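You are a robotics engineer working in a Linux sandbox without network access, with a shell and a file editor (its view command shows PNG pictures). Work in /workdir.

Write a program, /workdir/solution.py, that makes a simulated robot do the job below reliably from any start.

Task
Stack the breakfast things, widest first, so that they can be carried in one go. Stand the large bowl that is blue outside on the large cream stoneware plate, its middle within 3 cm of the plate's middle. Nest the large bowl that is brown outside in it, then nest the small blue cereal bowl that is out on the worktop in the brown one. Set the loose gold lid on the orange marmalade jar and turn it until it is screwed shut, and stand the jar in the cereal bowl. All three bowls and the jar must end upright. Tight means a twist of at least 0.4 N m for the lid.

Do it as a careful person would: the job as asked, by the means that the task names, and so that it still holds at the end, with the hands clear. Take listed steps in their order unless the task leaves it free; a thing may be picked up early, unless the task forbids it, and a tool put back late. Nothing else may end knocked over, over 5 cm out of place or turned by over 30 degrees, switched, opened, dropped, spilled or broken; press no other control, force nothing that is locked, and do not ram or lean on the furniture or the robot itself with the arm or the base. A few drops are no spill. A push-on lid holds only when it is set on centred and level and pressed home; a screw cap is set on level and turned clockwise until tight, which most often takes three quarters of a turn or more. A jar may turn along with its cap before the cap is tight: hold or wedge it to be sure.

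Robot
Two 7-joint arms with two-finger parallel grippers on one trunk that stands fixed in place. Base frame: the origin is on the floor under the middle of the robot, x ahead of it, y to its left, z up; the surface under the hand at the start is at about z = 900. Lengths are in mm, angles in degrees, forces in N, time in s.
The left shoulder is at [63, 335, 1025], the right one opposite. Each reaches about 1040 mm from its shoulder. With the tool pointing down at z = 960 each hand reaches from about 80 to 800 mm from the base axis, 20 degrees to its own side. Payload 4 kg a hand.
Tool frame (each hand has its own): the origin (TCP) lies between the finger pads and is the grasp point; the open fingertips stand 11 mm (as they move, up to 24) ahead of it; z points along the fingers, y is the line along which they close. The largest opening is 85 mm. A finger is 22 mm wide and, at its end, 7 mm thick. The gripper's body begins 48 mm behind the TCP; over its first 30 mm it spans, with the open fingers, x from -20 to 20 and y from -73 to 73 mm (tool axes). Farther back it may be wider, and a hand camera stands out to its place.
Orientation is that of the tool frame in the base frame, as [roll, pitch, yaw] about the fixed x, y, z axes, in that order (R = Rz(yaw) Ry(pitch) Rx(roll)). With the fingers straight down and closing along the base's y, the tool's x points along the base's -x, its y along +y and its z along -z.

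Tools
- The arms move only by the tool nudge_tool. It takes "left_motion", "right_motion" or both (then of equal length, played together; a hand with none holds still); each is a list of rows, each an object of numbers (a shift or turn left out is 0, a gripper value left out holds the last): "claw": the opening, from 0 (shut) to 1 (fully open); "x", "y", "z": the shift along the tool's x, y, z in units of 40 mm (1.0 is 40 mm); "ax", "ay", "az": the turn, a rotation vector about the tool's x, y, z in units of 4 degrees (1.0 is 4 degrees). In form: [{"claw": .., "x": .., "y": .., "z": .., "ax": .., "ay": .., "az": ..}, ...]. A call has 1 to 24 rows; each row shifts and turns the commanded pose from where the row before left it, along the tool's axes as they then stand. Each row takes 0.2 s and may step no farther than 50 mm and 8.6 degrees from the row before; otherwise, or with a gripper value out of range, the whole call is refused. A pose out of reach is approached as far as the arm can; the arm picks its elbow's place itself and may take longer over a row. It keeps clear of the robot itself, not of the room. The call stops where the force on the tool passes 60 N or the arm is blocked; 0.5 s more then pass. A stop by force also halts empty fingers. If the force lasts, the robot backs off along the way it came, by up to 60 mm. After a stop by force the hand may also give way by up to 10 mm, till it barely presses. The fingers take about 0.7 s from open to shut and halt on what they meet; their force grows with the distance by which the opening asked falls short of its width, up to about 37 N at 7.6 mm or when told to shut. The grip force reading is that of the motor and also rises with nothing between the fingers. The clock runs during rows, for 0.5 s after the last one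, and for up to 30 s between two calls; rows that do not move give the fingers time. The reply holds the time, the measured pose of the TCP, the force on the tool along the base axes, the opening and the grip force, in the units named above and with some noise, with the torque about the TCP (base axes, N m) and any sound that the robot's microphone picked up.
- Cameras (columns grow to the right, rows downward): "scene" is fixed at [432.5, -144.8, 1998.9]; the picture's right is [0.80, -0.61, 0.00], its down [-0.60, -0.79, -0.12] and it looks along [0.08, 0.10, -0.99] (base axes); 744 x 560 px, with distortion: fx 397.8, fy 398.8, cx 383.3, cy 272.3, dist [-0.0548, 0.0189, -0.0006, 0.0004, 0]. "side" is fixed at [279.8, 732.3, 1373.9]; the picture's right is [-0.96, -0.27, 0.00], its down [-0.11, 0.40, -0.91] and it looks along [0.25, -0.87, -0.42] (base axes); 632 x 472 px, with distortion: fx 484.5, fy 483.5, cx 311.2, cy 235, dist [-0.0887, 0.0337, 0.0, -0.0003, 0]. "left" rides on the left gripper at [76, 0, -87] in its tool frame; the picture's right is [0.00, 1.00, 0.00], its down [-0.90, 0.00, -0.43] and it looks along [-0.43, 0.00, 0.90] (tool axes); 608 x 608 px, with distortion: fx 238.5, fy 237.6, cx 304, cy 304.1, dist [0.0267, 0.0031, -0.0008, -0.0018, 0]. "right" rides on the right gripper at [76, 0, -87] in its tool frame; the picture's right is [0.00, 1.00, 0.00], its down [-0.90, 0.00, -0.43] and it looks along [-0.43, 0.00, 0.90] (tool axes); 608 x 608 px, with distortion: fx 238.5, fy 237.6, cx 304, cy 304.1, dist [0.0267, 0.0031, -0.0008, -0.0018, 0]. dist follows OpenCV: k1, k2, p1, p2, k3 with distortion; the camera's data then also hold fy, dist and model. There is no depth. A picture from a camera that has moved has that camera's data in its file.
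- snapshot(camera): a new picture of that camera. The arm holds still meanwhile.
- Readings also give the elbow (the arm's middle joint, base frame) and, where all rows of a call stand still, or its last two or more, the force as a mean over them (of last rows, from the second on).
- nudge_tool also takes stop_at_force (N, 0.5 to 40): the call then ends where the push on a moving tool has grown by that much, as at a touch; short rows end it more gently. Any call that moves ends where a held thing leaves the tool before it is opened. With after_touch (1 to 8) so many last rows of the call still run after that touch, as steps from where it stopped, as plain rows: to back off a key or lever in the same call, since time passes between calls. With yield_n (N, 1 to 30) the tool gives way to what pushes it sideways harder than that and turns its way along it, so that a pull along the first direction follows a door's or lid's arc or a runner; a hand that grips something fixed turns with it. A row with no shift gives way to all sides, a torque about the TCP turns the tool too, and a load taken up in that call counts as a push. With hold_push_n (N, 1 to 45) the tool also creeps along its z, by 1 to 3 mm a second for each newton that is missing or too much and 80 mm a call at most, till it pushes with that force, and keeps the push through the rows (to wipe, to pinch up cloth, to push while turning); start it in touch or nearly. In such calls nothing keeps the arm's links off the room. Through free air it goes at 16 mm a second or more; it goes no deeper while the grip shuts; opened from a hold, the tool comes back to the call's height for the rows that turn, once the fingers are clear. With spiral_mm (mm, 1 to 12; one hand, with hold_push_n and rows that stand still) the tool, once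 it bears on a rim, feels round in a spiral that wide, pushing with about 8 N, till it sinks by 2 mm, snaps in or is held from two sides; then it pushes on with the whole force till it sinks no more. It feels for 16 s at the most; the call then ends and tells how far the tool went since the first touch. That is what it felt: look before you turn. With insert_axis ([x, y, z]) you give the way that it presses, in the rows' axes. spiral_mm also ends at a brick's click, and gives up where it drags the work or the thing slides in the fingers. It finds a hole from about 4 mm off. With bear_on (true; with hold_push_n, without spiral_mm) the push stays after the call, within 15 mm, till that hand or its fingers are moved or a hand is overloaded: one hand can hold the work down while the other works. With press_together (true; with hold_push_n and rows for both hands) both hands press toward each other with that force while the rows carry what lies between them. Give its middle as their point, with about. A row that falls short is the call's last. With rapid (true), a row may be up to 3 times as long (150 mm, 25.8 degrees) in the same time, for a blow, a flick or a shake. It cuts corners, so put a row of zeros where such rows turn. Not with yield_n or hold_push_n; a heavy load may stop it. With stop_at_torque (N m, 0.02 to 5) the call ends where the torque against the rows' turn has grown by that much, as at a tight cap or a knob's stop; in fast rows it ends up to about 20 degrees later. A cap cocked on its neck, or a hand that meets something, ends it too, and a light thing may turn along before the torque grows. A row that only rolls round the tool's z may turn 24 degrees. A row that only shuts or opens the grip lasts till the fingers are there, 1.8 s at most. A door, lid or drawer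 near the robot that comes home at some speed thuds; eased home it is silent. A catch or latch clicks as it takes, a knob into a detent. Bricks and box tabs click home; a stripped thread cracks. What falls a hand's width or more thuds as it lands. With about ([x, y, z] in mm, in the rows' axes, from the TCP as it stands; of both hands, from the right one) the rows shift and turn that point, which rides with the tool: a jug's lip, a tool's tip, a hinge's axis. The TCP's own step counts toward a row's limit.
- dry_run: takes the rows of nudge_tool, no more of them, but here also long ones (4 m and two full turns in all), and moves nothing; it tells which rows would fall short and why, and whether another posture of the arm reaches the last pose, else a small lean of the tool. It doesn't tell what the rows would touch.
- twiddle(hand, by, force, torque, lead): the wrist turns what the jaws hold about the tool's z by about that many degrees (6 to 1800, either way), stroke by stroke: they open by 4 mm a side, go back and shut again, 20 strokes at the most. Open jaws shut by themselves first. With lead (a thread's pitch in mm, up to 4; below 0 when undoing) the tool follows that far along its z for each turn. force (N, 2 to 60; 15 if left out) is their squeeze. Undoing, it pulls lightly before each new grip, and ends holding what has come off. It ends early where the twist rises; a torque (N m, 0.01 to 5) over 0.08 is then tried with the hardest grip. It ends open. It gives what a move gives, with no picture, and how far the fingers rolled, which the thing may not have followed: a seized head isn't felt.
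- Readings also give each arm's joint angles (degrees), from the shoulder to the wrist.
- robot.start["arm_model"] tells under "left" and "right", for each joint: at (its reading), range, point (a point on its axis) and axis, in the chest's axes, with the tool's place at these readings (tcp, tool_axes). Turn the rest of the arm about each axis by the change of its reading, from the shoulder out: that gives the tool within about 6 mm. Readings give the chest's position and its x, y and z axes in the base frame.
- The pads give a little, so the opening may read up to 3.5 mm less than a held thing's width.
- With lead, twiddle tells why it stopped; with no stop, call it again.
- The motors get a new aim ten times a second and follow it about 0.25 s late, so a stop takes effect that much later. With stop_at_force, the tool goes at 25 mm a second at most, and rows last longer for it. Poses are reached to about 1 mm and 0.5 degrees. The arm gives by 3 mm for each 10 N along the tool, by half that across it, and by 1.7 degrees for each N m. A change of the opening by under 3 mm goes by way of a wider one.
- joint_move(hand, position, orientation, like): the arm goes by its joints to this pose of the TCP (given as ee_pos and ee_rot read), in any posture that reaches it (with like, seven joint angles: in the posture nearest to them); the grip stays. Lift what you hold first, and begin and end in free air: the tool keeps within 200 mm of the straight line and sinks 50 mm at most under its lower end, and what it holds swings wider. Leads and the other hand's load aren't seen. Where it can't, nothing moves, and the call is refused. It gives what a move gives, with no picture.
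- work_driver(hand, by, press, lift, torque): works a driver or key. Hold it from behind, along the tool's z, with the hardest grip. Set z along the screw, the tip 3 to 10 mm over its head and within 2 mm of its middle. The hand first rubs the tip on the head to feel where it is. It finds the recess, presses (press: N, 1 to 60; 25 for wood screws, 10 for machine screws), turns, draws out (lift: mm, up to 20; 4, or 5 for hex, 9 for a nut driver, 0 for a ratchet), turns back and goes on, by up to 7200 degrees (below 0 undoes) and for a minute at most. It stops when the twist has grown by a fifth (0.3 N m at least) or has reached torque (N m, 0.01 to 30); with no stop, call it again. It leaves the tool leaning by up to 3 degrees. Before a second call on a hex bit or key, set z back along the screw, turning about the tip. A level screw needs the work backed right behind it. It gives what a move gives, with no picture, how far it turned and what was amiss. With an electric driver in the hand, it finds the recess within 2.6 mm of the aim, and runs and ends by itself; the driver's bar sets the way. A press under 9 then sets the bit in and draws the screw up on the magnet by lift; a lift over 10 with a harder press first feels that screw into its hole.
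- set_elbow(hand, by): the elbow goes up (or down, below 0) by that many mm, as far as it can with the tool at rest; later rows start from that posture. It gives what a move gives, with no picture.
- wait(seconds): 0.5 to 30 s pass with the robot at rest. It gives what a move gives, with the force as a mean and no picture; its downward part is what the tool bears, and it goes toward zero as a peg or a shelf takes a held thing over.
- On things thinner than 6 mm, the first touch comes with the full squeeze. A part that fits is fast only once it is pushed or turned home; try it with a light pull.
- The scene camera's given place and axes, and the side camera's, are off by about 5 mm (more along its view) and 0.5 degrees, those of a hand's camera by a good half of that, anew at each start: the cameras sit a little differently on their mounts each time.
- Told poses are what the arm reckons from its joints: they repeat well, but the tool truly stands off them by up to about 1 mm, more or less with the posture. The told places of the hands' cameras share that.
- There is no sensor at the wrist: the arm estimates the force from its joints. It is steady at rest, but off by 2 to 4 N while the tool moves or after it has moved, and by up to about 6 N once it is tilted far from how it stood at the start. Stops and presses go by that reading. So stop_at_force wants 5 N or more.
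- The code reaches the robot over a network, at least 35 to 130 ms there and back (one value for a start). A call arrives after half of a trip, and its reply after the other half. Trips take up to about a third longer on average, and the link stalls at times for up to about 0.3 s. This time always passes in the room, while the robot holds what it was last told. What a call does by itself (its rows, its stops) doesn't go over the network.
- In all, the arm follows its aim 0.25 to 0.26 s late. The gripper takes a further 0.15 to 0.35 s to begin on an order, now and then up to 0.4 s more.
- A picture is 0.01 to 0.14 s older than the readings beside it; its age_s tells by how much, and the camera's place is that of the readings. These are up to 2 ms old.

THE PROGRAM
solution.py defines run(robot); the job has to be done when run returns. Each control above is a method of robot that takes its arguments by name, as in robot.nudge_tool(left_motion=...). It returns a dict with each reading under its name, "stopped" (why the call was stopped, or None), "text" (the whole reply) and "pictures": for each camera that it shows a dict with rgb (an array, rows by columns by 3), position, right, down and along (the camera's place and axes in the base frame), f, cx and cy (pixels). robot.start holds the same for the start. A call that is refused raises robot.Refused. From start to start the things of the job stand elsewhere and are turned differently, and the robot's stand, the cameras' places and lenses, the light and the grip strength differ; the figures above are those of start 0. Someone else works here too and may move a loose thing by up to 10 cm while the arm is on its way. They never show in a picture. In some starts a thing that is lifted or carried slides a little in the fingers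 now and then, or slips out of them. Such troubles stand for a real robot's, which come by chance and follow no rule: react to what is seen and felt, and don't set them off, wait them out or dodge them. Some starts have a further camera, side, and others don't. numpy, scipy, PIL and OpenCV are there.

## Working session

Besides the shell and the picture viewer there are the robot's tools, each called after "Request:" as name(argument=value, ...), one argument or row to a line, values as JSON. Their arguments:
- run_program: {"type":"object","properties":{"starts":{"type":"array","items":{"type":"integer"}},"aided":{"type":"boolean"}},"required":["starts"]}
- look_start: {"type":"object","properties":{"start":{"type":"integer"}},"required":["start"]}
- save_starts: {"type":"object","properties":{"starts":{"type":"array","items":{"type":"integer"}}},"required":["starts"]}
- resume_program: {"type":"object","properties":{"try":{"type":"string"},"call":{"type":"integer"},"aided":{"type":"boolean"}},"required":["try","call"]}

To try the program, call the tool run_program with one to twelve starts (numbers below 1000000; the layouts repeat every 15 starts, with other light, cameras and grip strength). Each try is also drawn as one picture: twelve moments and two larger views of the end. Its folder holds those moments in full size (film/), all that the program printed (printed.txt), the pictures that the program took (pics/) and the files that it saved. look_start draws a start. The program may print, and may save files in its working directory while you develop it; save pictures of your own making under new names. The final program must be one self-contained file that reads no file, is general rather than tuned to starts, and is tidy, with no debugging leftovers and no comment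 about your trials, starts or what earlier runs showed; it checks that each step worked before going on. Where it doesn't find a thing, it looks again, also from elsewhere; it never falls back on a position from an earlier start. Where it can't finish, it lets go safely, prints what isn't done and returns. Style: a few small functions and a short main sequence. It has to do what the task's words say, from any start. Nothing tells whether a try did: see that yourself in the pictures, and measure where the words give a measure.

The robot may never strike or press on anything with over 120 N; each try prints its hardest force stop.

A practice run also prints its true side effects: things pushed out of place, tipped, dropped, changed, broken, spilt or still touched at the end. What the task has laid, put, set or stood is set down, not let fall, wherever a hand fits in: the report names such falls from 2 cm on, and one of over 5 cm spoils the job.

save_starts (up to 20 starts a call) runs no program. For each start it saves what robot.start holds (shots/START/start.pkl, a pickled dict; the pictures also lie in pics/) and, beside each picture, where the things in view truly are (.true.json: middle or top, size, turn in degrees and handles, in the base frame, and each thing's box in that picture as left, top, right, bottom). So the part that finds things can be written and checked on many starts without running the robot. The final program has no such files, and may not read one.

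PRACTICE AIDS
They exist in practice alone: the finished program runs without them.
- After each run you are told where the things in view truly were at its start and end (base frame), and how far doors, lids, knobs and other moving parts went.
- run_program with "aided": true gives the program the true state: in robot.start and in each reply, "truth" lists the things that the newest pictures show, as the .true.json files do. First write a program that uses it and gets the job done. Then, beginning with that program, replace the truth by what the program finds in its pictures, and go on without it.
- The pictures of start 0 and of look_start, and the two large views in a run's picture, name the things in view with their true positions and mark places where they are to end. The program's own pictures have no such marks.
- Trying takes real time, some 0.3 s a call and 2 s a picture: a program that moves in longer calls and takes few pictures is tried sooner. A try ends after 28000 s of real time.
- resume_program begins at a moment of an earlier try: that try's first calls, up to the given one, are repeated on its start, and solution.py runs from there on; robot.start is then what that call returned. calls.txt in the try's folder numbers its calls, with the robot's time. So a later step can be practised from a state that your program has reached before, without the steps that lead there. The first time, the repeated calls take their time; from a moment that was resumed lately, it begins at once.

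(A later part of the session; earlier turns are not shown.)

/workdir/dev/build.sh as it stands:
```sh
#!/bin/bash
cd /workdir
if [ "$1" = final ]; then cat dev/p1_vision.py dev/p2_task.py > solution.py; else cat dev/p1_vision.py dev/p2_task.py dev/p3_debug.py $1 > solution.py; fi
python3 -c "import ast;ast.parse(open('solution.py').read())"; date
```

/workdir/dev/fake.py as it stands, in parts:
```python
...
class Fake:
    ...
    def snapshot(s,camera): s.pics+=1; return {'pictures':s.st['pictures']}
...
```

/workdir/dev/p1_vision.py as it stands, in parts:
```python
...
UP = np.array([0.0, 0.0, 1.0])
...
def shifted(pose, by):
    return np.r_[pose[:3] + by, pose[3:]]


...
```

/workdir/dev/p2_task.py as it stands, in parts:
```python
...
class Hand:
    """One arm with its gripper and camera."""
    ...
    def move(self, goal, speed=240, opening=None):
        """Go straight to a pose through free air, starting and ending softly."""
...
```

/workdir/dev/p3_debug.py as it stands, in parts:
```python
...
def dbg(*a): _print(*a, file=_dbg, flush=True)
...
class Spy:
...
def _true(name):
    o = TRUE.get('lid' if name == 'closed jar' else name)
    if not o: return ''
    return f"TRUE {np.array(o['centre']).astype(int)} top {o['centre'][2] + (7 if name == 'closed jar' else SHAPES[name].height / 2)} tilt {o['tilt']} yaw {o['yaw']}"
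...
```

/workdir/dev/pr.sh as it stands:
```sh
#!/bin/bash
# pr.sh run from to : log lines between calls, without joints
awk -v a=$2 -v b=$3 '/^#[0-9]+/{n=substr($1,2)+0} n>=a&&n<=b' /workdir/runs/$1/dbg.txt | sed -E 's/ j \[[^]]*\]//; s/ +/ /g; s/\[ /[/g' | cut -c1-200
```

```bash
cd /workdir && dev/pr.sh 010_start6 26 250 | grep -v '^ S [a-z ]* 3' | grep -v 'move<travel\|snap' | cut -c1-170
```

```text
#26 49.3 l grip<let_go [341.6 -14.9 984.3] F [-1. -0.2 -0.7] Tz -0.01 o 23.2 0.1 
#27 51.7 l move<let_go [311.9 -5.3 1065.2] F [0.3 0.8 -0.7] Tz -0.16 o 23.2 0.0 
 S blue bowl 1 [443. -54.3 1008.6] 0.5
 M blue bowl [439. -50.3 1008.6 0.2 -0.1] -> [442.2 -51. 1007.9 0.3 0. ] seen 0.76 match 0.99 TRUE [442 -49 958] top 1008.0 tilt 0 yaw -90.0
 S brown bowl 1 [389. -351. 1000.] 0.55
 M brown bowl [388. -352. 1000. 0. 0.] -> [386.8 -353. 1001.6 0.4 -0. ] seen 0.83 match 0.92 TRUE [387 -353 950] top 1000.0 tilt 0 yaw 156.0
#34 60.4 r move<pick_up [278.8 -403.5 1027.6] F [0.6 -0.3 1.1] Tz 0.23 o 46.4 0.0 
#35 63.3 r feel<<genexpr> [297. -395.4 979.4] F [1.6 -0.4 1.5] Tz 0.21 o 46.4 0.1 
#36 65.4 r grip<pick_up [296.8 -395.5 978.9] F [0.8 0.3 -1.8] Tz 0.06 o 12.4 43.8 
#37 68.6 r move<carry [293.4 -397.4 1025.3] F [1.1 -0.2 -5.2] Tz 0.15 o 12.4 44.2 
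 M brown bowl [385.8 -354. 1024.3 -5.5 12. ] -> [387.2 -354.7 1024.6 -5.2 11. ] seen 0.30 match 0.89 TRUE [377 -360 975] top 1025.0 tilt 12 yaw 154.0
#39 71.8 r move<carry [293.3 -396.8 1158.3] F [-0.1 1.9 -5.5] Tz -0.09 o 12.4 44.0 
 M brown bowl [387.1 -354.1 1157.6 -5.2 11. ] -> [387.3 -354.1 1157.9 -5.1 11. ] seen 0.30 match 0.94 TRUE [377 -360 1108] top 1158.0 tilt 12 yaw 154.0
#41 76.6 r move<carry [349.9 -92.2 1161.4] F [0.6 0.4 -5.6] Tz 0.09 o 12.4 44.2 
 M brown bowl [443.6 -49. 1158.3 -5.6 12.4] -> None seen 0.17 match 1.00 TRUE [432 -56 1109] top 1159.0 tilt 14 yaw 155.0
!! brown bowl: the brown bowl does not sit well in the fingers
#43 78.4 r move<carry [349.5 -92.8 1161.1] F [1.1 0.1 -5.9] Tz 0.11 o 12.4 44.2 
#44 82.4 r move<carry [294.1 -395.1 1137.9] F [2.3 0.7 -5.7] Tz 0.04 o 12.0 43.2 
#45 89.4 r feel<put_back [294.2 -394. 979.2] F [0.5 0.3 1.3] Tz 0.1 o 12.0 44.1 
#46 90.4 r feel<put_back [293.6 -395.2 977.3] F [0.9 0.3 3.6] Tz 0.12 o 10.8 44.2 
#47 92.4 r grip<let_go [292.7 -395.4 977.3] F [1.7 0.4 1.6] Tz 0.13 o 22.1 0.1 
#48 94.8 r move<let_go [267.7 -407.2 1057. ] F [2. -0.3 1.3] Tz -0.03 o 22.1 0.0 
 S brown bowl 1 [388.2 -351.2 1000. ] 0.54
 M brown bowl [385.2 -348.2 1000. 0. 0. ] -> [386.7 -353.2 1001.6 0.4 -0. ] seen 0.83 match 0.92 TRUE [386 -353 950] top 1000.0 tilt 0 yaw 156.0
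#57 103.2 r move<pick_up [277.8 -403.7 1027.1] F [1.4 0.1 1.8] Tz 0.24 o 46.0 0.1 
#58 106.2 r feel<<genexpr> [296.5 -394.8 979.6] F [0.8 0.4 1.4] Tz 0.32 o 46.0 0.1 
#59 108.8 r grip<pick_up [296.8 -395. 979.1] F [0.8 -0.8 -1.1] Tz 0.08 o 12.4 44.2 
#60 111.3 r move<carry [293.8 -397. 1025.8] F [0.9 0.6 -6.3] Tz -0.13 o 12.4 44.1 
 M brown bowl [385.9 -354.1 1024.4 -5.5 12.2] -> [387.3 -353.9 1024.7 -5.3 11.6] seen 0.29 match 0.89 TRUE [376 -360 975] top 1025.0 tilt 13 yaw 154.0
#62 115.3 r move<carry [292.2 -397.7 1157.8] F [2.4 0. -4.6] Tz 0.09 o 12.0 43.7 
 M brown bowl [385.7 -354.6 1157.8 -5. 11.1] -> [385.8 -354.7 1157.4 -5. 11. ] seen 0.29 match 0.94 TRUE [375 -360 1108] top 1158.0 tilt 12 yaw 154.0
#64 120.0 r move<carry [350.5 -92.7 1160.1] F [0.3 0.9 -5.1] Tz 0.17 o 12.0 43.9 
 M brown bowl [443.9 -49.6 1156.3 -5.7 12.8] -> [443.9 -49.5 1156.8 -5.6 12.9] seen 0.29 match 0.97 TRUE [432 -56 1107] top 1157.0 tilt 14 yaw 154.0
 S blue bowl 1 [424.2 -73. 1007.9] 0.46
 M blue bowl [442.2 -51. 1007.9 0.3 0. ] -> [442.1 -48.2 1007.8 0.3 0. ] seen 0.36 match 1.00 TRUE [442 -49 958] top 1008.0 tilt 0 yaw -90.0
#66 122.9 r move<carry [351. -90.6 1063.5] F [0.6 -0.7 -5.7] Tz 0.07 o 12.0 44.0 
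 M brown bowl [444.3 -47.3 1060. -6.1 12.7] -> [444.3 -47.3 1059.8 -6.1 12.6] seen 0.29 match 0.94 TRUE [432 -55 1010] top 1060.0 tilt 14 yaw 154.0
#68 124.6 r move<carry [350.3 -91.2 1053.3] F [0.7 0.2 -5.2] Tz 0.1 o 12.0 44.1 
#69 126.6 r feel<lower [350.4 -91. 1033.6] F [1.1 0.2 -1.8] Tz 0.12 o 10.8 44.8 TOUCH 
#70 128.2 r grip<let_go [350.5 -91. 1033.7] F [0.5 0.5 0.3] Tz 0.07 o 22.1 0.0 
#71 130.6 r move<let_go [342.2 -94.8 1120.2] F [1.8 0.3 1.1] Tz -0.08 o 22.1 0.1 
 S brown bowl 1 [448.8 -42.9 1031. ] 0.21
 M brown bowl [443.8 -47.9 1031. -5.7 12.2] -> [443.7 -48.1 1036.4 -4.6 9.7] seen 0.77 match 1.00 TRUE [435 -54 986] top 1036.0 tilt 11 yaw 155.0
#73 132.3 r move<press_level [352.2 -91.4 1109.7] F [-0.5 0.5 1.2] Tz 0.08 o 0.0 34.8 
#74 133.4 r move<press_level [352.1 -91.5 1086. ] F [0.9 -0.2 2.6] Tz 0.16 o 0.0 34.7 
#75 135.4 r feel<press_level [349.8 -91.9 1062.3] F [-2.9 -1.5 7.8] Tz 0.18 o 0.0 35.1 
#76 136.5 r move<press_level [350.7 -92.2 1091. ] F [0.5 -0.2 0.6] Tz -0.15 o 0.0 34.7 
#77 137.5 r move<press_level [342.1 -95.3 1119.6] F [1.7 0.8 0. ] Tz -0.12 o 0.0 34.5 
 S brown bowl 1 [440.7 -47.1 1036.4] 0.23
 M brown bowl [443.7 -48.1 1036.4 -4.6 9.7] -> [442.2 -48.7 1036.4 -2.7 5.8] seen 0.77 match 0.99 TRUE [437 -53 985] top 1035.0 tilt 7 yaw 155.0
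#79 138.7 r move<press_level [348.6 -91.1 1102.4] F [1.5 1.1 2.8] Tz 0.09 o 0.0 34.3 
#80 139.8 r move<press_level [349.2 -92. 1077.9] F [0.1 1.1 1.6] Tz 0.18 o 0.0 34.8 
#81 141.2 r feel<press_level [347.9 -91.6 1062.4] F [-1.7 0.3 5.9] Tz 0.16 o 0.0 35.1 
#82 142.4 r move<press_level [348.8 -91.1 1090.6] F [-0.2 1.6 0.9] Tz -0.11 o 0.0 34.5 
#83 143.3 r move<press_level [342.5 -96. 1119.9] F [2.1 0.4 0.4] Tz 0.03 o 0.0 34.5 
 S brown bowl 1 [441.2 -45.7 1036.4] 0.22
 M brown bowl [442.2 -48.7 1036.4 -2.7 5.8] -> [444.1 -47.5 1035.6 -2.3 5.9] seen 0.77 match 0.99 TRUE [438 -51 985] top 1035.0 tilt 6 yaw 154.0
#85 144.5 r move<press_level [348.1 -83.1 1101.1] F [0.4 -0.2 2.5] Tz 0.18 o 0.0 34.9 
#86 145.7 r move<press_level [348.3 -84.3 1076.9] F [1.5 1.4 1.8] Tz 0.12 o 0.0 34.9 
#87 147.0 r feel<press_level [348.1 -85.2 1060.6] F [0.6 1.2 3.2] Tz 0.27 o 0.0 34.4 
#88 148.2 r move<press_level [348.6 -85.2 1090.5] F [0.6 0.7 0.7] Tz -0.05 o 0.0 34.8 
#89 149.1 r move<press_level [342.2 -96.6 1119.1] F [0.6 1.1 0.5] Tz -0.07 o 0.0 35.0 
 S brown bowl 1 [441.1 -48.5 1035.6] 0.46
 M brown bowl [444.1 -47.5 1035.6 -2.3 5.9] -> [443.4 -48. 1035.3 -0.7 1.1] seen 0.77 match 0.95 TRUE [442 -50 984] top 1034.0 tilt 2 yaw 154.0
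 S cereal bowl 1 [802. 177. 968.] 0.74
 M cereal bowl [799. 182. 968. 0. 0.] -> [801.3 178.3 968.4 -0.8 -0.7] seen 0.82 match 0.97 TRUE [801 180 934] top 968.0 tilt 0 yaw -12.0
#95 158.6 l move<pick_up [722.3 214.5 992.8] F [-0.2 -0.1 0.1] Tz 0.08 o 46.4 0.1 
#96 161.0 l feel<<genexpr> [736.2 208.3 957.4] F [-0.7 0.6 -0.2] Tz -0.04 o 46.4 0.1 
#97 163.3 l grip<pick_up [736.6 208.9 958.6] F [-0.3 -0.2 -2.9] Tz -0.14 o 10.8 44.9 
#98 166.2 l move<carry [736.2 209.8 995.5] F [-0.6 0.5 -3.8] Tz 0.17 o 10.8 44.7 
 M cereal bowl [801.3 178.9 989. 5.1 10.9] -> [802.4 178.1 995.1 4.1 7.7] seen 0.58 match 0.96 TRUE [798 181 960] top 994.0 tilt 9 yaw -13.0
#100 170.1 l move<carry [677.2 219.3 1153.2] F [-0.5 0.4 -3.9] Tz -0.14 o 10.8 44.5 
 M cereal bowl [743.4 187.6 1152.8 4.2 7.7] -> [743.7 187.5 1152.4 3.9 7.8] seen 0.58 match 0.81 TRUE [739 191 1118] top 1152.0 tilt 9 yaw -13.0
#102 175.4 l move<carry [384.2 -19.3 1156. ] F [0.6 0.2 -3.9] Tz 0.09 o 10.8 44.6 
 M cereal bowl [450.5 -51.3 1151.2 5. 10.6] -> [449.8 -50.8 1152.2 5.3 10.7] seen 0.58 match 0.91 TRUE [444 -48 1117] top 1151.0 tilt 12 yaw -13.0
 S brown bowl 1 [444.4 -51. 1035.3] 0.39
 M brown bowl [443.4 -48. 1035.3 -0.7 1.1] -> [443.4 -49.8 1033.3 -0.7 1.1] seen 0.44 match 1.00 TRUE [442 -50 984] top 1034.0 tilt 2 yaw 154.0
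#104 178.6 l move<carry [384.7 -21.7 1042.9] F [0.2 0.6 -3.7] Tz 0.18 o 10.8 45.1 
 M cereal bowl [450.3 -53.2 1039.1 5.2 10.7] -> [450.4 -52.9 1039.6 5.5 10.9] seen 0.58 match 1.00 TRUE [445 -50 1004] top 1038.0 tilt 12 yaw -13.0
#106 180.3 l move<carry [384.8 -22.2 1033.3] F [0.1 0.6 -3.6] Tz 0.07 o 10.8 44.9 
#107 181.8 l feel<lower [385. -21.9 1019.9] F [-0.7 -0.4 -3.1] Tz 0.1 o 10.8 45.0 TOUCH 
#108 183.0 l feel<lower [385.1 -22.1 1018.8] F [0.1 1.2 -2.4] Tz 0.05 o 10.8 45.3 TOUCH 
#109 184.2 l grip<let_go [385.5 -22.4 1019.4] F [0.8 1.7 1.2] Tz 0.02 o 22.1 0.0 
#110 187.1 l move<let_go [377.7 -18.5 1089.7] F [-0.7 -0.2 -0.2] Tz -0.01 o 22.3 0.0 
 S cereal bowl 1 [437.9 -44.2 1016.7] 0.41
 M cereal bowl [450.9 -53.2 1016.7 4.9 10.2] -> [442.2 -46.2 1010.5 -1.9 0.9] seen 0.86 match 1.00 TRUE [442 -47 976] top 1010.0 tilt 1 yaw -15.0
 S jar 1 [627. 37. 1003.] 0.72
 M jar [619. 41. 1003. 0. 0.] -> [630. 37.7 1004.1 -0. -0. ] seen 1.00 match 1.00 TRUE [630 40 951] top 1002.5 tilt 0 yaw -90.0
 S jar 1 [628. 35.7 1004.1] 0.69
 M jar [630. 37.7 1004.1 -0. -0. ] -> [629.7 37.4 1003.9 -0. -0. ] seen 1.00 match 1.00 TRUE [630 40 951] top 1002.5 tilt 0 yaw -90.0
#118 196.7 l move<pick_up [618.4 42.6 1021.7] F [-1.4 0. 0.3] Tz 0.12 o 84.8 0.0 
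#119 198.1 l feel<<genexpr> [625.3 39.3 1005.6] F [-0.6 1.3 -0.3] Tz -0.15 o 84.8 0.1 
#120 200.1 l grip<pick_up [625.9 40. 1008.4] F [-2.1 1.6 2.4] Tz -0.06 o 55.2 45.2 
#121 201.2 l move<carry [624.7 39.9 1025.7] F [-2.6 0.1 -5.5] Tz -0.19 o 55.2 44.5 
 M jar [628.5 37.4 1021.2 0.2 0.1] -> [630.4 37. 1021.2 0.5 0.7] seen 0.94 match 1.00 TRUE [630 40 969] top 1020.5 tilt 1 yaw -89.0
#123 202.5 l move<carry [623.7 40.1 1050.9] F [-3.9 1.6 -5.8] Tz -0.29 o 55.2 44.2 
 M jar [629.4 37.2 1046.4 0.6 1. ] -> [629.8 36.9 1046.1 0.7 1.2] seen 0.94 match 1.00 TRUE [629 40 994] top 1045.5 tilt 1 yaw -89.0
#125 206.1 l move<carry [461.6 245.4 1050.1] F [0.2 0.4 -4.1] Tz -0.07 o 55.2 44.2 
#126 207.0 l move<carry [459.2 244.5 1034.7] F [-1.3 -0.4 -4. ] Tz 0.15 o 55.2 44.4 
 M jar [465.4 241.2 1030.2 -0.4 -0.3] -> [465.1 241.6 1030.3 -1.2 -0.9] seen 0.93 match 1.00 TRUE [465 243 979] top 1030.5 tilt 1 yaw -89.0
#128 208.3 l move<carry [460.4 245.6 1026. ] F [0.1 0.8 -5.1] Tz 0.15 o 55.2 44.8 
#129 210.1 l feel<lower [460.8 244.7 1008. ] F [-0.8 -0.6 -1.9] Tz -0.06 o 55.2 44.4 TOUCH 
#130 211.3 l grip<let_go [460.8 244.7 1008. ] F [0.3 -0.1 -0.3] Tz -0.15 o 85.2 0.1 
#131 213.4 l move<let_go [433.1 258.1 1073.9] F [-1.5 0.4 -2. ] Tz -0.3 o 85.2 0.1 
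 S jar 1 [462.6 243.9 1003.4] 0.42
 M jar [466.6 241.9 1003.4 -0.2 0.2] -> [466.2 243.5 1001.4 -0.2 0.2] seen 1.00 match 0.78 TRUE [466 245 951] top 1002.5 tilt 0 yaw -90.0
 S lid 1 [632. 179. 914.] 0.8
 M lid [627. 178. 914. 0. 0.] -> [631.1 179.3 913.7 -2.9 0.2] seen 1.00 match 1.00 TRUE [630 180 907] top 914.0 tilt 0 yaw -90.0
#137 223.6 l move<pick_up [631.4 180.3 932.3] F [-0.5 1.1 0.6] Tz 0.07 o 85.2 0.0 
#138 224.7 l feel<<genexpr> [631.1 179.5 920.9] F [0.1 0.3 0.6] Tz 0.05 o 85.2 0.1 
#139 226.6 l grip<pick_up [631.3 179.2 920.9] F [-0.4 -0.6 -0.7] Tz 0.08 o 60.0 45.2 
#140 227.6 l move<carry [630.6 178.2 941.7] F [-0.1 0.1 -2.2] Tz -0.13 o 60.0 44.9 
 M lid [630.4 178.7 934.5 0.1 -0.1] -> [631.6 177.4 934.3 2.4 -0.3] seen 0.73 match 0.99 TRUE [631 178 928] top 935.0 tilt 3 yaw -89.0
#142 230.2 l move<carry [631.4 179.3 1053.8] F [-0.3 0.6 -1.5] Tz 0.12 o 60.0 44.9 
 M lid [632.4 178.5 1046.4 2.4 -0.3] -> [632.3 178.4 1045.7 1.9 -0. ] seen 0.74 match 0.99 TRUE [631 179 1040] top 1047.0 tilt 3 yaw -89.0
#144 233.2 l move<carry [439.4 172. 1109.9] F [-0.6 1.7 -0.9] Tz -0.04 o 60.0 44.9 
 M lid [440.3 171.2 1101.8 2. 0.1] -> [440.6 171.3 1103.3 2. -2.2] seen 0.72 match 1.00 TRUE [440 172 1096] top 1103.0 tilt 3 yaw -85.0
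 S jar 1 [464.2 241.5 1003. ] 0.66
 M jar [466.2 243.5 1003. 0. 0. ] -> [467.1 244.1 1003. 0. -0. ] seen 1.00 match 0.93 TRUE [466 245 951] top 1002.5 tilt 0 yaw -90.0
#146 235.2 l move<carry [465.7 245.8 1109.3] F [0.5 0.7 -0.9] Tz 0.2 o 60.0 44.7 
#147 236.9 l move<carry [466. 245. 1043.6] F [0.6 1.3 -0.4] Tz 0.03 o 60.0 44.2 
 M lid [466.9 244.1 1037. -0.1 0. ] -> [467.1 243.6 1036.2 0.5 2.4] seen 0.73 match 0.97 TRUE [466 244 1030] top 1037.0 tilt 2 yaw -85.0
#149 238.2 l move<carry [466.2 245.2 1034.5] F [0. -0.5 -0.2] Tz 0.08 o 60.0 45.1 
#150 240.1 l feel<lower [466. 245. 1016.4] F [0.2 1.6 0.1] Tz 0.06 o 60.0 44.6 TOUCH 
#151 241.2 l grip<let_go [466. 245.1 1016.3] F [0.5 1.5 -0.4] Tz 0.1 o 84.8 0.0 
#152 243.0 l move<let_go [465.6 247.6 1071.5] F [-0.8 0.2 -2.1] Tz -0.12 o 84.8 0.1 
 S lid 1 [468.1 245.1 1009. ] 0.8
 M lid [467.1 244.1 1009. 0. 0. ] -> [467.2 244.7 1008.1 -2.4 0. ] seen 1.00 match 1.00 TRUE [466 245 1002] top 1009.0 tilt 0 yaw -85.0
 S closed jar 1 [465.2 242.7 1008.1] 0.82
 M closed jar [467.2 244.7 1008.1 -2.4 0. ] -> [465. 243. 1007.2 -2.4 0.1] seen 1.00 match 1.00 TRUE [466 245 1002] top 1009.0 tilt 0 yaw -85.0
#161 261.1 r move<steady_jar [400.3 212. 1125.1] F [2.3 -1.1 0.9] Tz 0.3 o 85.2 0.1 
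#162 264.3 r move<steady_jar [400. 213.9 965.2] F [0.9 -1. 1.7] Tz 0.49 o 85.2 0.1 
 S closed jar 1 [465. 241. 1007.2] 0.82
 M closed jar [465. 243. 1007.2 -2.4 0.1] -> [465.1 243. 1007.3 -2.4 0.1] seen 1.00 match 1.00 TRUE [466 245 1002] top 1009.0 tilt 0 yaw -85.0
#164 265.4 r move<steady_jar [413.6 218.4 961.1] F [2. -1.4 0.7] Tz 0.4 o 85.2 0.2 
#165 268.6 r feel<<genexpr> [461.5 240.4 948. ] F [1.7 -0.5 1.1] Tz 0.11 o 85.2 0.0 
#166 270.5 r grip<steady_jar [460.7 241.2 948.5] F [3.5 -1.1 1.8] Tz 0.29 o 71.2 44.3 
#167 273.8 l move<turn_lid [453.6 279.6 1108.1] F [-0.7 2.2 -0.9] Tz 0.08 o 84.8 0.0 
#168 277.2 l move<turn_lid [464.4 242.9 1107.3] F [0.2 2.4 -1.4] Tz 0.26 o 84.8 0.1 
#169 278.8 l move<turn_lid [464.7 243.3 1047.6] F [-0.1 0.7 -0.1] Tz 0.16 o 84.8 0.1 
 S closed jar 1 [469.1 243. 1007.3] 0.79
 M closed jar [465.1 243. 1007.3 -2.4 0.1] -> [468.8 244.3 1008.7 -4.8 3.2] seen 1.00 match 0.95 TRUE [468 244 1002] top 1009.0 tilt 0 yaw -86.0
#171 281.1 l feel<<genexpr> [468.9 244.4 1014.6] F [-0.1 -0.3 -0.8] Tz 0.41 o 84.8 0.1 
#172 283.0 l grip<turn_lid [468.6 244.4 1015.2] F [-4. 0.2 3.1] Tz 0.24 o 60.4 44.5 
#173 286.6 l turn_lid<screw_shut [469. 243.3 1014.4] F [0.1 -1.3 1.3] Tz 0.17 o 60.0 43.9 
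#174 288.2 l grip<turn_lid [469. 243.2 1014.3] F [0.2 1.1 -0.2] Tz 0.03 o 72.0 0.1 
#175 289.9 l turn_lid<screw_shut [469.1 243.9 1013.2] F [0.6 -0.2 -0.8] Tz 0.11 o 72.0 0.1 
#176 291.6 l grip<turn_lid [468.6 244.3 1013.4] F [-1.5 -0.3 -1. ] Tz 0.34 o 61.2 44.3 
#177 295.1 l turn_lid<screw_shut [468.6 243.5 1012.2] F [-0.4 -1.8 2.2] Tz 0.04 o 61.2 44.8 
#178 296.3 l grip<turn_lid [469.8 244.8 1011.3] F [0.1 0.3 -0.6] Tz -0.03 o 74.0 0.1 
#179 298.1 l turn_lid<screw_shut [469.4 244.9 1011.9] F [1. 1.2 -0.9] Tz 0.15 o 74.0 0.1 
#180 299.9 l grip<turn_lid [469.1 244.3 1011.8] F [-2.4 1.4 -0.7] Tz 0.18 o 60.4 44.5 
#181 303.9 l turn_lid<screw_shut [468.7 243.9 1011.1] F [-1.3 -3.3 2.2] Tz 0.67 o 60.4 44.1 
#182 305.1 l grip<turn_lid [468.9 244.6 1010.4] F [0.6 0.4 -1.8] Tz -0.02 o 72.0 0.1 
#183 306.9 l turn_lid<screw_shut [469.7 244.6 1010.2] F [-0.6 0. -1. ] Tz 0.06 o 72.0 0.0 
#184 308.6 l grip<turn_lid [468.7 244.7 1010.2] F [-2.5 1.4 1.4] Tz -0.05 o 61.2 44.3 
#185 309.6 l turn_lid<screw_shut [469. 245.3 1010.2] F [0.5 3.4 -0.5] Tz -0.23 o 61.2 43.9 stopped in row 3 (left hand): the torque grew by the amount asked; the commande
#186 310.7 l turn_lid<screw_shut [469. 245.5 1010.2] F [0.6 1.2 1. ] Tz -0.08 o 61.2 43.8 
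PROOF 65.50026180005236 [-0.17, -0.08, -0.08] [0.36, -0.02, 0.52]
#187 311.9 l turn_lid<screw_shut [469.2 245.2 1010.1] F [2. -0.1 -1. ] Tz 0.22 o 61.2 43.8 
PROOF 64.80034906735679 [0.05, 0.17, 0.22] [0.27, -0.08, 0.05]
#188 313.1 l turn_lid<screw_shut [469.2 245. 1010.1] F [-0.7 0.2 0.1] Tz 0.25 o 61.2 44.3 
PROOF 64.30052360369345 [-0.1, -0.28, 0.25] [0.41, 0.12, 0.35]
#189 314.2 l turn_lid<screw_shut [469.3 244.9 1010.1] F [1. -0.5 -1.8] Tz 0.66 o 61.2 44.0 
PROOF 63.80052360369348 [0.06, -0.08, 0.66] [-0.06, 0.29, -0.21]
#190 315.4 l turn_lid<screw_shut [469.1 244.9 1010.3] F [1.9 -1.4 0.8] Tz 0.85 o 61.2 44.0 
PROOF 63.002094422748684 [0.1, 0.38, 0.85] [0.34, -0.28, -0.43]
#191 316.6 l turn_lid<screw_shut [469.2 244.7 1010.2] F [-0.2 0.4 -0.7] Tz 0.99 o 61.2 44.6 
PROOF 62.00061087299164 [-0.27, -0.11, 0.99] [0.2, -0.27, -0.48]
#192 317.7 l turn_lid<screw_shut [469. 244.8 1010.3] F [1.9 0.1 -0.7] Tz 1.01 o 61.2 44.4 
PROOF 61.201047208184434 [-0.16, 0.35, 1.01] [0.05, -0.03, -0.54]
#193 319.1 l grip<screw_shut [469. 244.8 1010.3] F [0.2 1.4 -0.1] Tz 0.14 o 84.8 0.2 
#194 320.4 l move<screw_shut [468.7 245. 1110.2] F [1.4 0.3 -0.3] Tz -0.06 o 84.8 0.1 
#195 321.6 r grip<release_jar [461.8 240.5 948.3] F [3.4 -1.5 0.6] Tz 0.47 o 85.2 0.0 
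#196 323.4 r move<release_jar [395.4 211.7 967.4] F [2.9 -1.3 1.6] Tz 0.26 o 85.2 0.1 
#197 325.1 r move<release_jar [394.8 211.3 1140.4] F [2.5 -1.1 -0.4] Tz 0.17 o 85.2 0.0 
 S closed jar 1 [468.8 242.3 1008.7] 0.82
 M closed jar [468.8 244.3 1008.7 -4.8 3.2] -> [469.1 242.4 1006.2 -4.9 3.2] seen 1.00 match 0.97 TRUE [468 244 999] top 1006.0 tilt 0 yaw 3.0
#202 337.0 l move<pick_up [457.8 249.8 1023.5] F [-0.7 0. 0.5] Tz 0.14 o 84.8 0.1 
#203 338.6 l feel<<genexpr> [464.7 245. 1005. ] F [-1.4 0.7 0.7] Tz 0.02 o 84.8 0.1 
#204 340.5 l grip<pick_up [465. 245.3 1005.7] F [-1.1 2.1 -0.4] Tz -0.19 o 60.8 44.8 
#205 341.8 l move<carry [464.8 245.3 1024.7] F [-0.2 -0.3 -6.2] Tz -0.17 o 60.8 43.8 
 M closed jar [468.9 242.3 1025.1 0. 0.3] -> [469.6 241.5 1023.8 7.1 3. ] seen 0.68 match 1.00 TRUE [469 244 1019] top 1026.0 tilt 5 yaw 3.0
#207 344.9 l move<carry [464.4 245. 1171.8] F [-0.6 0.6 -5.1] Tz -0.21 o 60.8 43.5 
 M closed jar [469.2 241.2 1170.9 7.1 3. ] -> [469.4 241.6 1170.9 7.2 2.9] seen 0.68 match 1.00 TRUE [468 244 1166] top 1173.0 tilt 5 yaw 3.0
#209 348.9 l move<carry [437.3 -42.9 1171.9] F [0.6 0.9 -3.5] Tz -0.19 o 60.8 43.7 
 M closed jar [442.3 -46.4 1171.7 -0.1 -0.2] -> [442.3 -46.6 1171.6 -0.1 -0.8] seen 0.68 match 1.00 TRUE [442 -45 1167] top 1174.0 tilt 7 yaw 3.0
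 S cereal bowl 1 [399.2 -1.2 1010.5] 0.24
 M cereal bowl [442.2 -46.2 1010.5 -1.9 0.9] -> None seen 0.19 match 0.70 TRUE [442 -47 976] top 1010.0 tilt 1 yaw -15.0
!! closed jar: the cereal bowl is not where it was
#211 350.2 l move<carry [437.9 -42.2 1191.4] F [-1.3 0.4 -4.7] Tz -0.2 o 60.8 43.1 
#212 354.0 l move<carry [463.1 246.7 1189.6] F [-1. -1. -4.1] Tz 0.12 o 60.8 43.6 
#213 362.0 l feel<put_back [463.6 245.3 1007.7] F [0.1 -2.7 1.7] Tz 0.01 o 60.8 43.5 
#214 363.4 l feel<put_back [463.3 246. 1007.8] F [-1.7 1.3 -2.3] Tz -0.06 o 60.8 43.4 TOUCH 
#215 364.5 l grip<let_go [463.8 244.5 1007.3] F [-1.4 1.2 0.6] Tz -0.03 o 85.2 0.1 
#216 366.5 l move<let_go [439.8 267.8 1063.1] F [-0.5 0.9 1. ] Tz -0.3 o 85.2 0.0 
 S closed jar 1 [470.1 228. 1007. ] 0.82
 M closed jar [470.1 236. 1007. 0. 0. ] -> [469.5 228.3 1005.1 0. -0.1] seen 1.00 match 1.00 TRUE [469 231 999] top 1006.0 tilt 0 yaw -1.0
#228 380.2 l move<pick_up [456.1 229.6 1021.5] F [0.1 0.2 0.8] Tz 0.04 o 85.2 0.0 
#229 381.8 l feel<<genexpr> [464.4 228.9 1004.3] F [-0.2 0.7 0.4] Tz 0.13 o 85.2 0.0 
#230 383.6 l grip<pick_up [465.2 228.7 1004.7] F [-1.3 2.5 -0.1] Tz 0.04 o 60.4 43.9 
#231 384.6 l move<carry [464.3 228.6 1024.9] F [0.8 0.4 -5.3] Tz -0.11 o 60.4 44.5 
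 M closed jar [468.6 228.2 1025.3 0. -0.1] -> [469.6 227.2 1025.4 0.4 2.4] seen 0.66 match 0.95 TRUE [469 229 1020] top 1027.0 tilt 0 yaw -1.0
#233 387.6 l move<carry [465.1 229.4 1168.7] F [-1.4 0.9 -4.4] Tz -0.35 o 60.4 45.0 
 M closed jar [470.4 228. 1169.2 0.4 2.4] -> [470.4 228.2 1169.2 0.5 2.9] seen 0.65 match 0.95 TRUE [469 230 1164] top 1171.0 tilt 0 yaw -1.0
#235 391.3 l move<carry [434.7 -34.8 1169.4] F [-0.7 1.1 -4.5] Tz -0.06 o 60.4 44.5 
 M closed jar [439.9 -36. 1170.2 -0.3 -0.1] -> [440.2 -36. 1169.7 -0.1 0.2] seen 0.65 match 0.92 TRUE [440 -34 1165] top 1172.0 tilt 3 yaw -1.0
 S cereal bowl 1 [446.2 -48.2 1000. ] 0.36
 M cereal bowl [441.2 -35.2 1000. 0. 0. ] -> [444.4 -49.7 1000. -0. -0. ] seen 0.27 match 1.00 TRUE [442 -47 976] top 1010.0 tilt 1 yaw -15.0
#237 392.6 l move<carry [439.2 -48.4 1169.4] F [-0.4 2. -4.5] Tz -0.12 o 60.4 44.5 
#238 394.9 l move<carry [439.5 -48.2 1077.7] F [-0.8 0.7 -4.8] Tz 0.08 o 60.4 44.8 
 M closed jar [445. -49.4 1078.1 -0. -0.2] -> [444.8 -49.7 1078.5 0.5 -0.2] seen 0.67 match 0.95 TRUE [444 -48 1073] top 1080.0 tilt 3 yaw -1.0
#240 396.1 l move<carry [439. -48.1 1067.2] F [-1.5 0.3 -4.1] Tz -0.1 o 60.4 44.3 
#241 397.6 l feel<lower [438.6 -48.1 1056.5] F [-1.3 1.9 -4.3] Tz -0.23 o 60.4 44.1 TOUCH 
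#242 398.9 l feel<lower [438.3 -48.4 1055.9] F [-1.3 0.1 -3.5] Tz -0.07 o 60.4 44.2 TOUCH 
#243 400.2 l grip<let_go [438.3 -48.4 1056.1] F [-0.2 0.4 -0.1] Tz -0.13 o 85.2 0.1 
#244 402.2 l move<let_go [408. -45.2 1114.1] F [-0.8 1.2 -0.3] Tz -0.27 o 85.2 0.0 
 S closed jar 1 [443.6 -47.8 1056.7] 0.82
 M closed jar [443.6 -49.8 1056.7 -0.1 -0.1] -> [443.5 -47.5 1056. -0.2 -0.1] seen 1.00 match 1.00 TRUE [444 -46 1051] top 1058.0 tilt 4 yaw -1.0
```

```bash
cd /workdir && cat > dev/e6.py <<'E'

def run(robot):
    r = Spy(robot); hand = Hand(r, 'right')
    def tr():
        r.snapshot(camera='right'); dbg('    ', _true('brown bowl'))
    for k in range(12):
        try: hand.move(shifted(hand.pose, 10 * UP), 80)
        except Trouble as t: dbg(t); tr(); break
        tr()
        if hand.opening < 1: break
    r.wait(seconds=2); tr()
E
dev/build.sh dev/e6.py; sed -n 50,60p runs/010_start3/calls.txt
```

```text
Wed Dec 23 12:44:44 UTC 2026
50 98.0 s nudge_tool
51 99.6 s nudge_tool
52 99.7 s snapshot
53 101.1 s nudge_tool
54 104.1 s nudge_tool
55 105.7 s nudge_tool
56 108.1 s nudge_tool
57 108.2 s snapshot
58 111.5 s nudge_tool
59 118.1 s nudge_tool
60 119.1 s nudge_tool
```

Request:
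resume_program(
  try="010_start3",
  call=55,
  aided=true,
)

```text
start 3: the program ran to its end; ended at 123 s after 26 calls; force stops 0; side effects: serving bowl brown is still touched; picture: runs/011_start3/film.png
truly, at the start (base frame, mm): serving bowl middle [340.0, 183.0, 950.0], turned -95.0 degrees; large stoneware plate middle [390.0, -100.0, 912.0], turned -90.0 degrees; serving bowl middle [364.0, -439.0, 950.0], turned 95.0 degrees; serving bowl top [340.0, 183.0, 908.0], turned -95.0 degrees; cereal bowl middle [775.0, 120.0, 934.0], turned -90.0 degrees; serving bowl brown top [364.0, -439.0, 908.0], turned 95.0 degrees; orange marmalade jar middle [580.0, -10.0, 951.0], turned -90.0 degrees; dirty bowl top [775.0, 120.0, 908.0], turned -90.0 degrees; mug middle [350.0, 382.0, 947.0], turned -90.0 degrees; lid middle [580.0, 130.0, 907.0], turned -90.0 degrees
truly, at the end (base frame, mm): serving bowl middle [389.0, -99.0, 958.0], turned -90.0 degrees; large stoneware plate middle [390.0, -100.0, 912.0], turned -90.0 degrees; serving bowl middle [365.0, -440.0, 1028.0], turned 95.0 degrees; serving bowl top [389.0, -99.0, 916.0], turned -90.0 degrees; cereal bowl middle [775.0, 120.0, 934.0], turned -90.0 degrees; serving bowl brown top [361.0, -443.0, 986.0], turned 95.0 degrees; orange marmalade jar middle [580.0, -10.0, 951.0], turned -90.0 degrees; dirty bowl top [775.0, 120.0, 908.0], turned -90.0 degrees; mug middle [350.0, 382.0, 947.0], turned -90.0 degrees; notepad middle [547.0, -470.0, 904.0], turned -90.0 degrees; dish brush middle [350.0, -750.0, 920.0], turned -90.0 degrees; sink plug middle [530.0, 445.0, 914.0], turned -90.0 degrees; mug middle [575.0, -640.0, 947.0], turned -120.0 degrees; sponge middle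 [652.0, 363.0, 916.0]; block of cheese middle [672.0, -499.0, 924.0], turned -70.0 degrees; saucer middle [672.0, -497.0, 910.0], turned -90.0 degrees
```

```bash
cd /workdir; dev/pr.sh 011_start3 0 60 | grep -v snap
```

```text
#1 106.9 r move<run [274.3 -482.1 987.1] F [1. -1.1 -6.6] Tz 0.09 o 12.0 38.0 
 TRUE [364 -440 962] top 1012.0 tilt 1 yaw 95.0
#3 108.0 r move<run [275.4 -483. 997. ] F [-0.1 -0.5 -7.5] Tz -0.04 o 12.0 37.7 
 TRUE [365 -440 972] top 1022.0 tilt 1 yaw 95.0
#5 109.5 r move<run [275.4 -482.6 1009.3] F [-0.1 -1.4 -1.5] Tz 0.07 o 22.1 0.2 
 TRUE [362 -441 956] top 1006.0 tilt 7 yaw 95.0
#7 110.6 r move<run [274.6 -482.2 1017.6] F [0. -0.4 -6.5] Tz 0.13 o 9.6 38.3 
 TRUE [372 -436 991] top 1041.0 tilt 8 yaw 95.0
#9 112.3 r move<run [274.7 -481.1 1026.8] F [-0.7 0.4 -6.3] Tz 0.01 o 8.0 39.0 
 TRUE [365 -440 957] top 1007.0 tilt 8 yaw 95.0
#11 113.4 r move<run [274.4 -482.1 1036.9] F [0.9 -0.1 -7.2] Tz 0.04 o 8.0 39.1 
 TRUE [365 -440 969] top 1019.0 tilt 7 yaw 95.0
#13 114.5 r move<run [274.5 -482. 1047.3] F [-0.6 -0.6 -7.5] Tz -0.01 o 8.0 39.2 
 TRUE [365 -440 979] top 1029.0 tilt 7 yaw 95.0
#15 115.6 r move<run [274.1 -482.4 1057. ] F [0.2 -0.7 -7.5] Tz -0.07 o 8.0 38.6 
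 TRUE [365 -440 989] top 1039.0 tilt 7 yaw 95.0
#17 116.7 r move<run [274.5 -481.9 1066.7] F [-0.2 -1.4 -6.4] Tz -0.04 o 8.0 39.1 
 TRUE [365 -440 998] top 1048.0 tilt 7 yaw 95.0
#19 117.8 r move<run [274.3 -481.7 1077.3] F [1.7 -0.2 -6.2] Tz 0.07 o 8.0 39.3 
 TRUE [365 -440 1009] top 1059.0 tilt 7 yaw 95.0
#21 119.0 r move<run [274.7 -482.5 1086.7] F [-0.4 -0.5 -7. ] Tz -0.03 o 8.0 38.4 
 TRUE [365 -440 1018] top 1068.0 tilt 7 yaw 95.0
#23 120.1 r move<run [274.5 -481.7 1096.5] F [1.4 -0.5 -6.5] Tz 0.06 o 8.0 39.5 
 TRUE [365 -440 1028] top 1078.0 tilt 7 yaw 95.0
#25 122.8 r <module><_run_code [274.5 -481.6 1096.4] F [1.1 -0.7 -6.3] Tz 0.05 o 8.0 38.2 
 TRUE [365 -440 1028] top 1078.0 tilt 7 yaw 95.0
```

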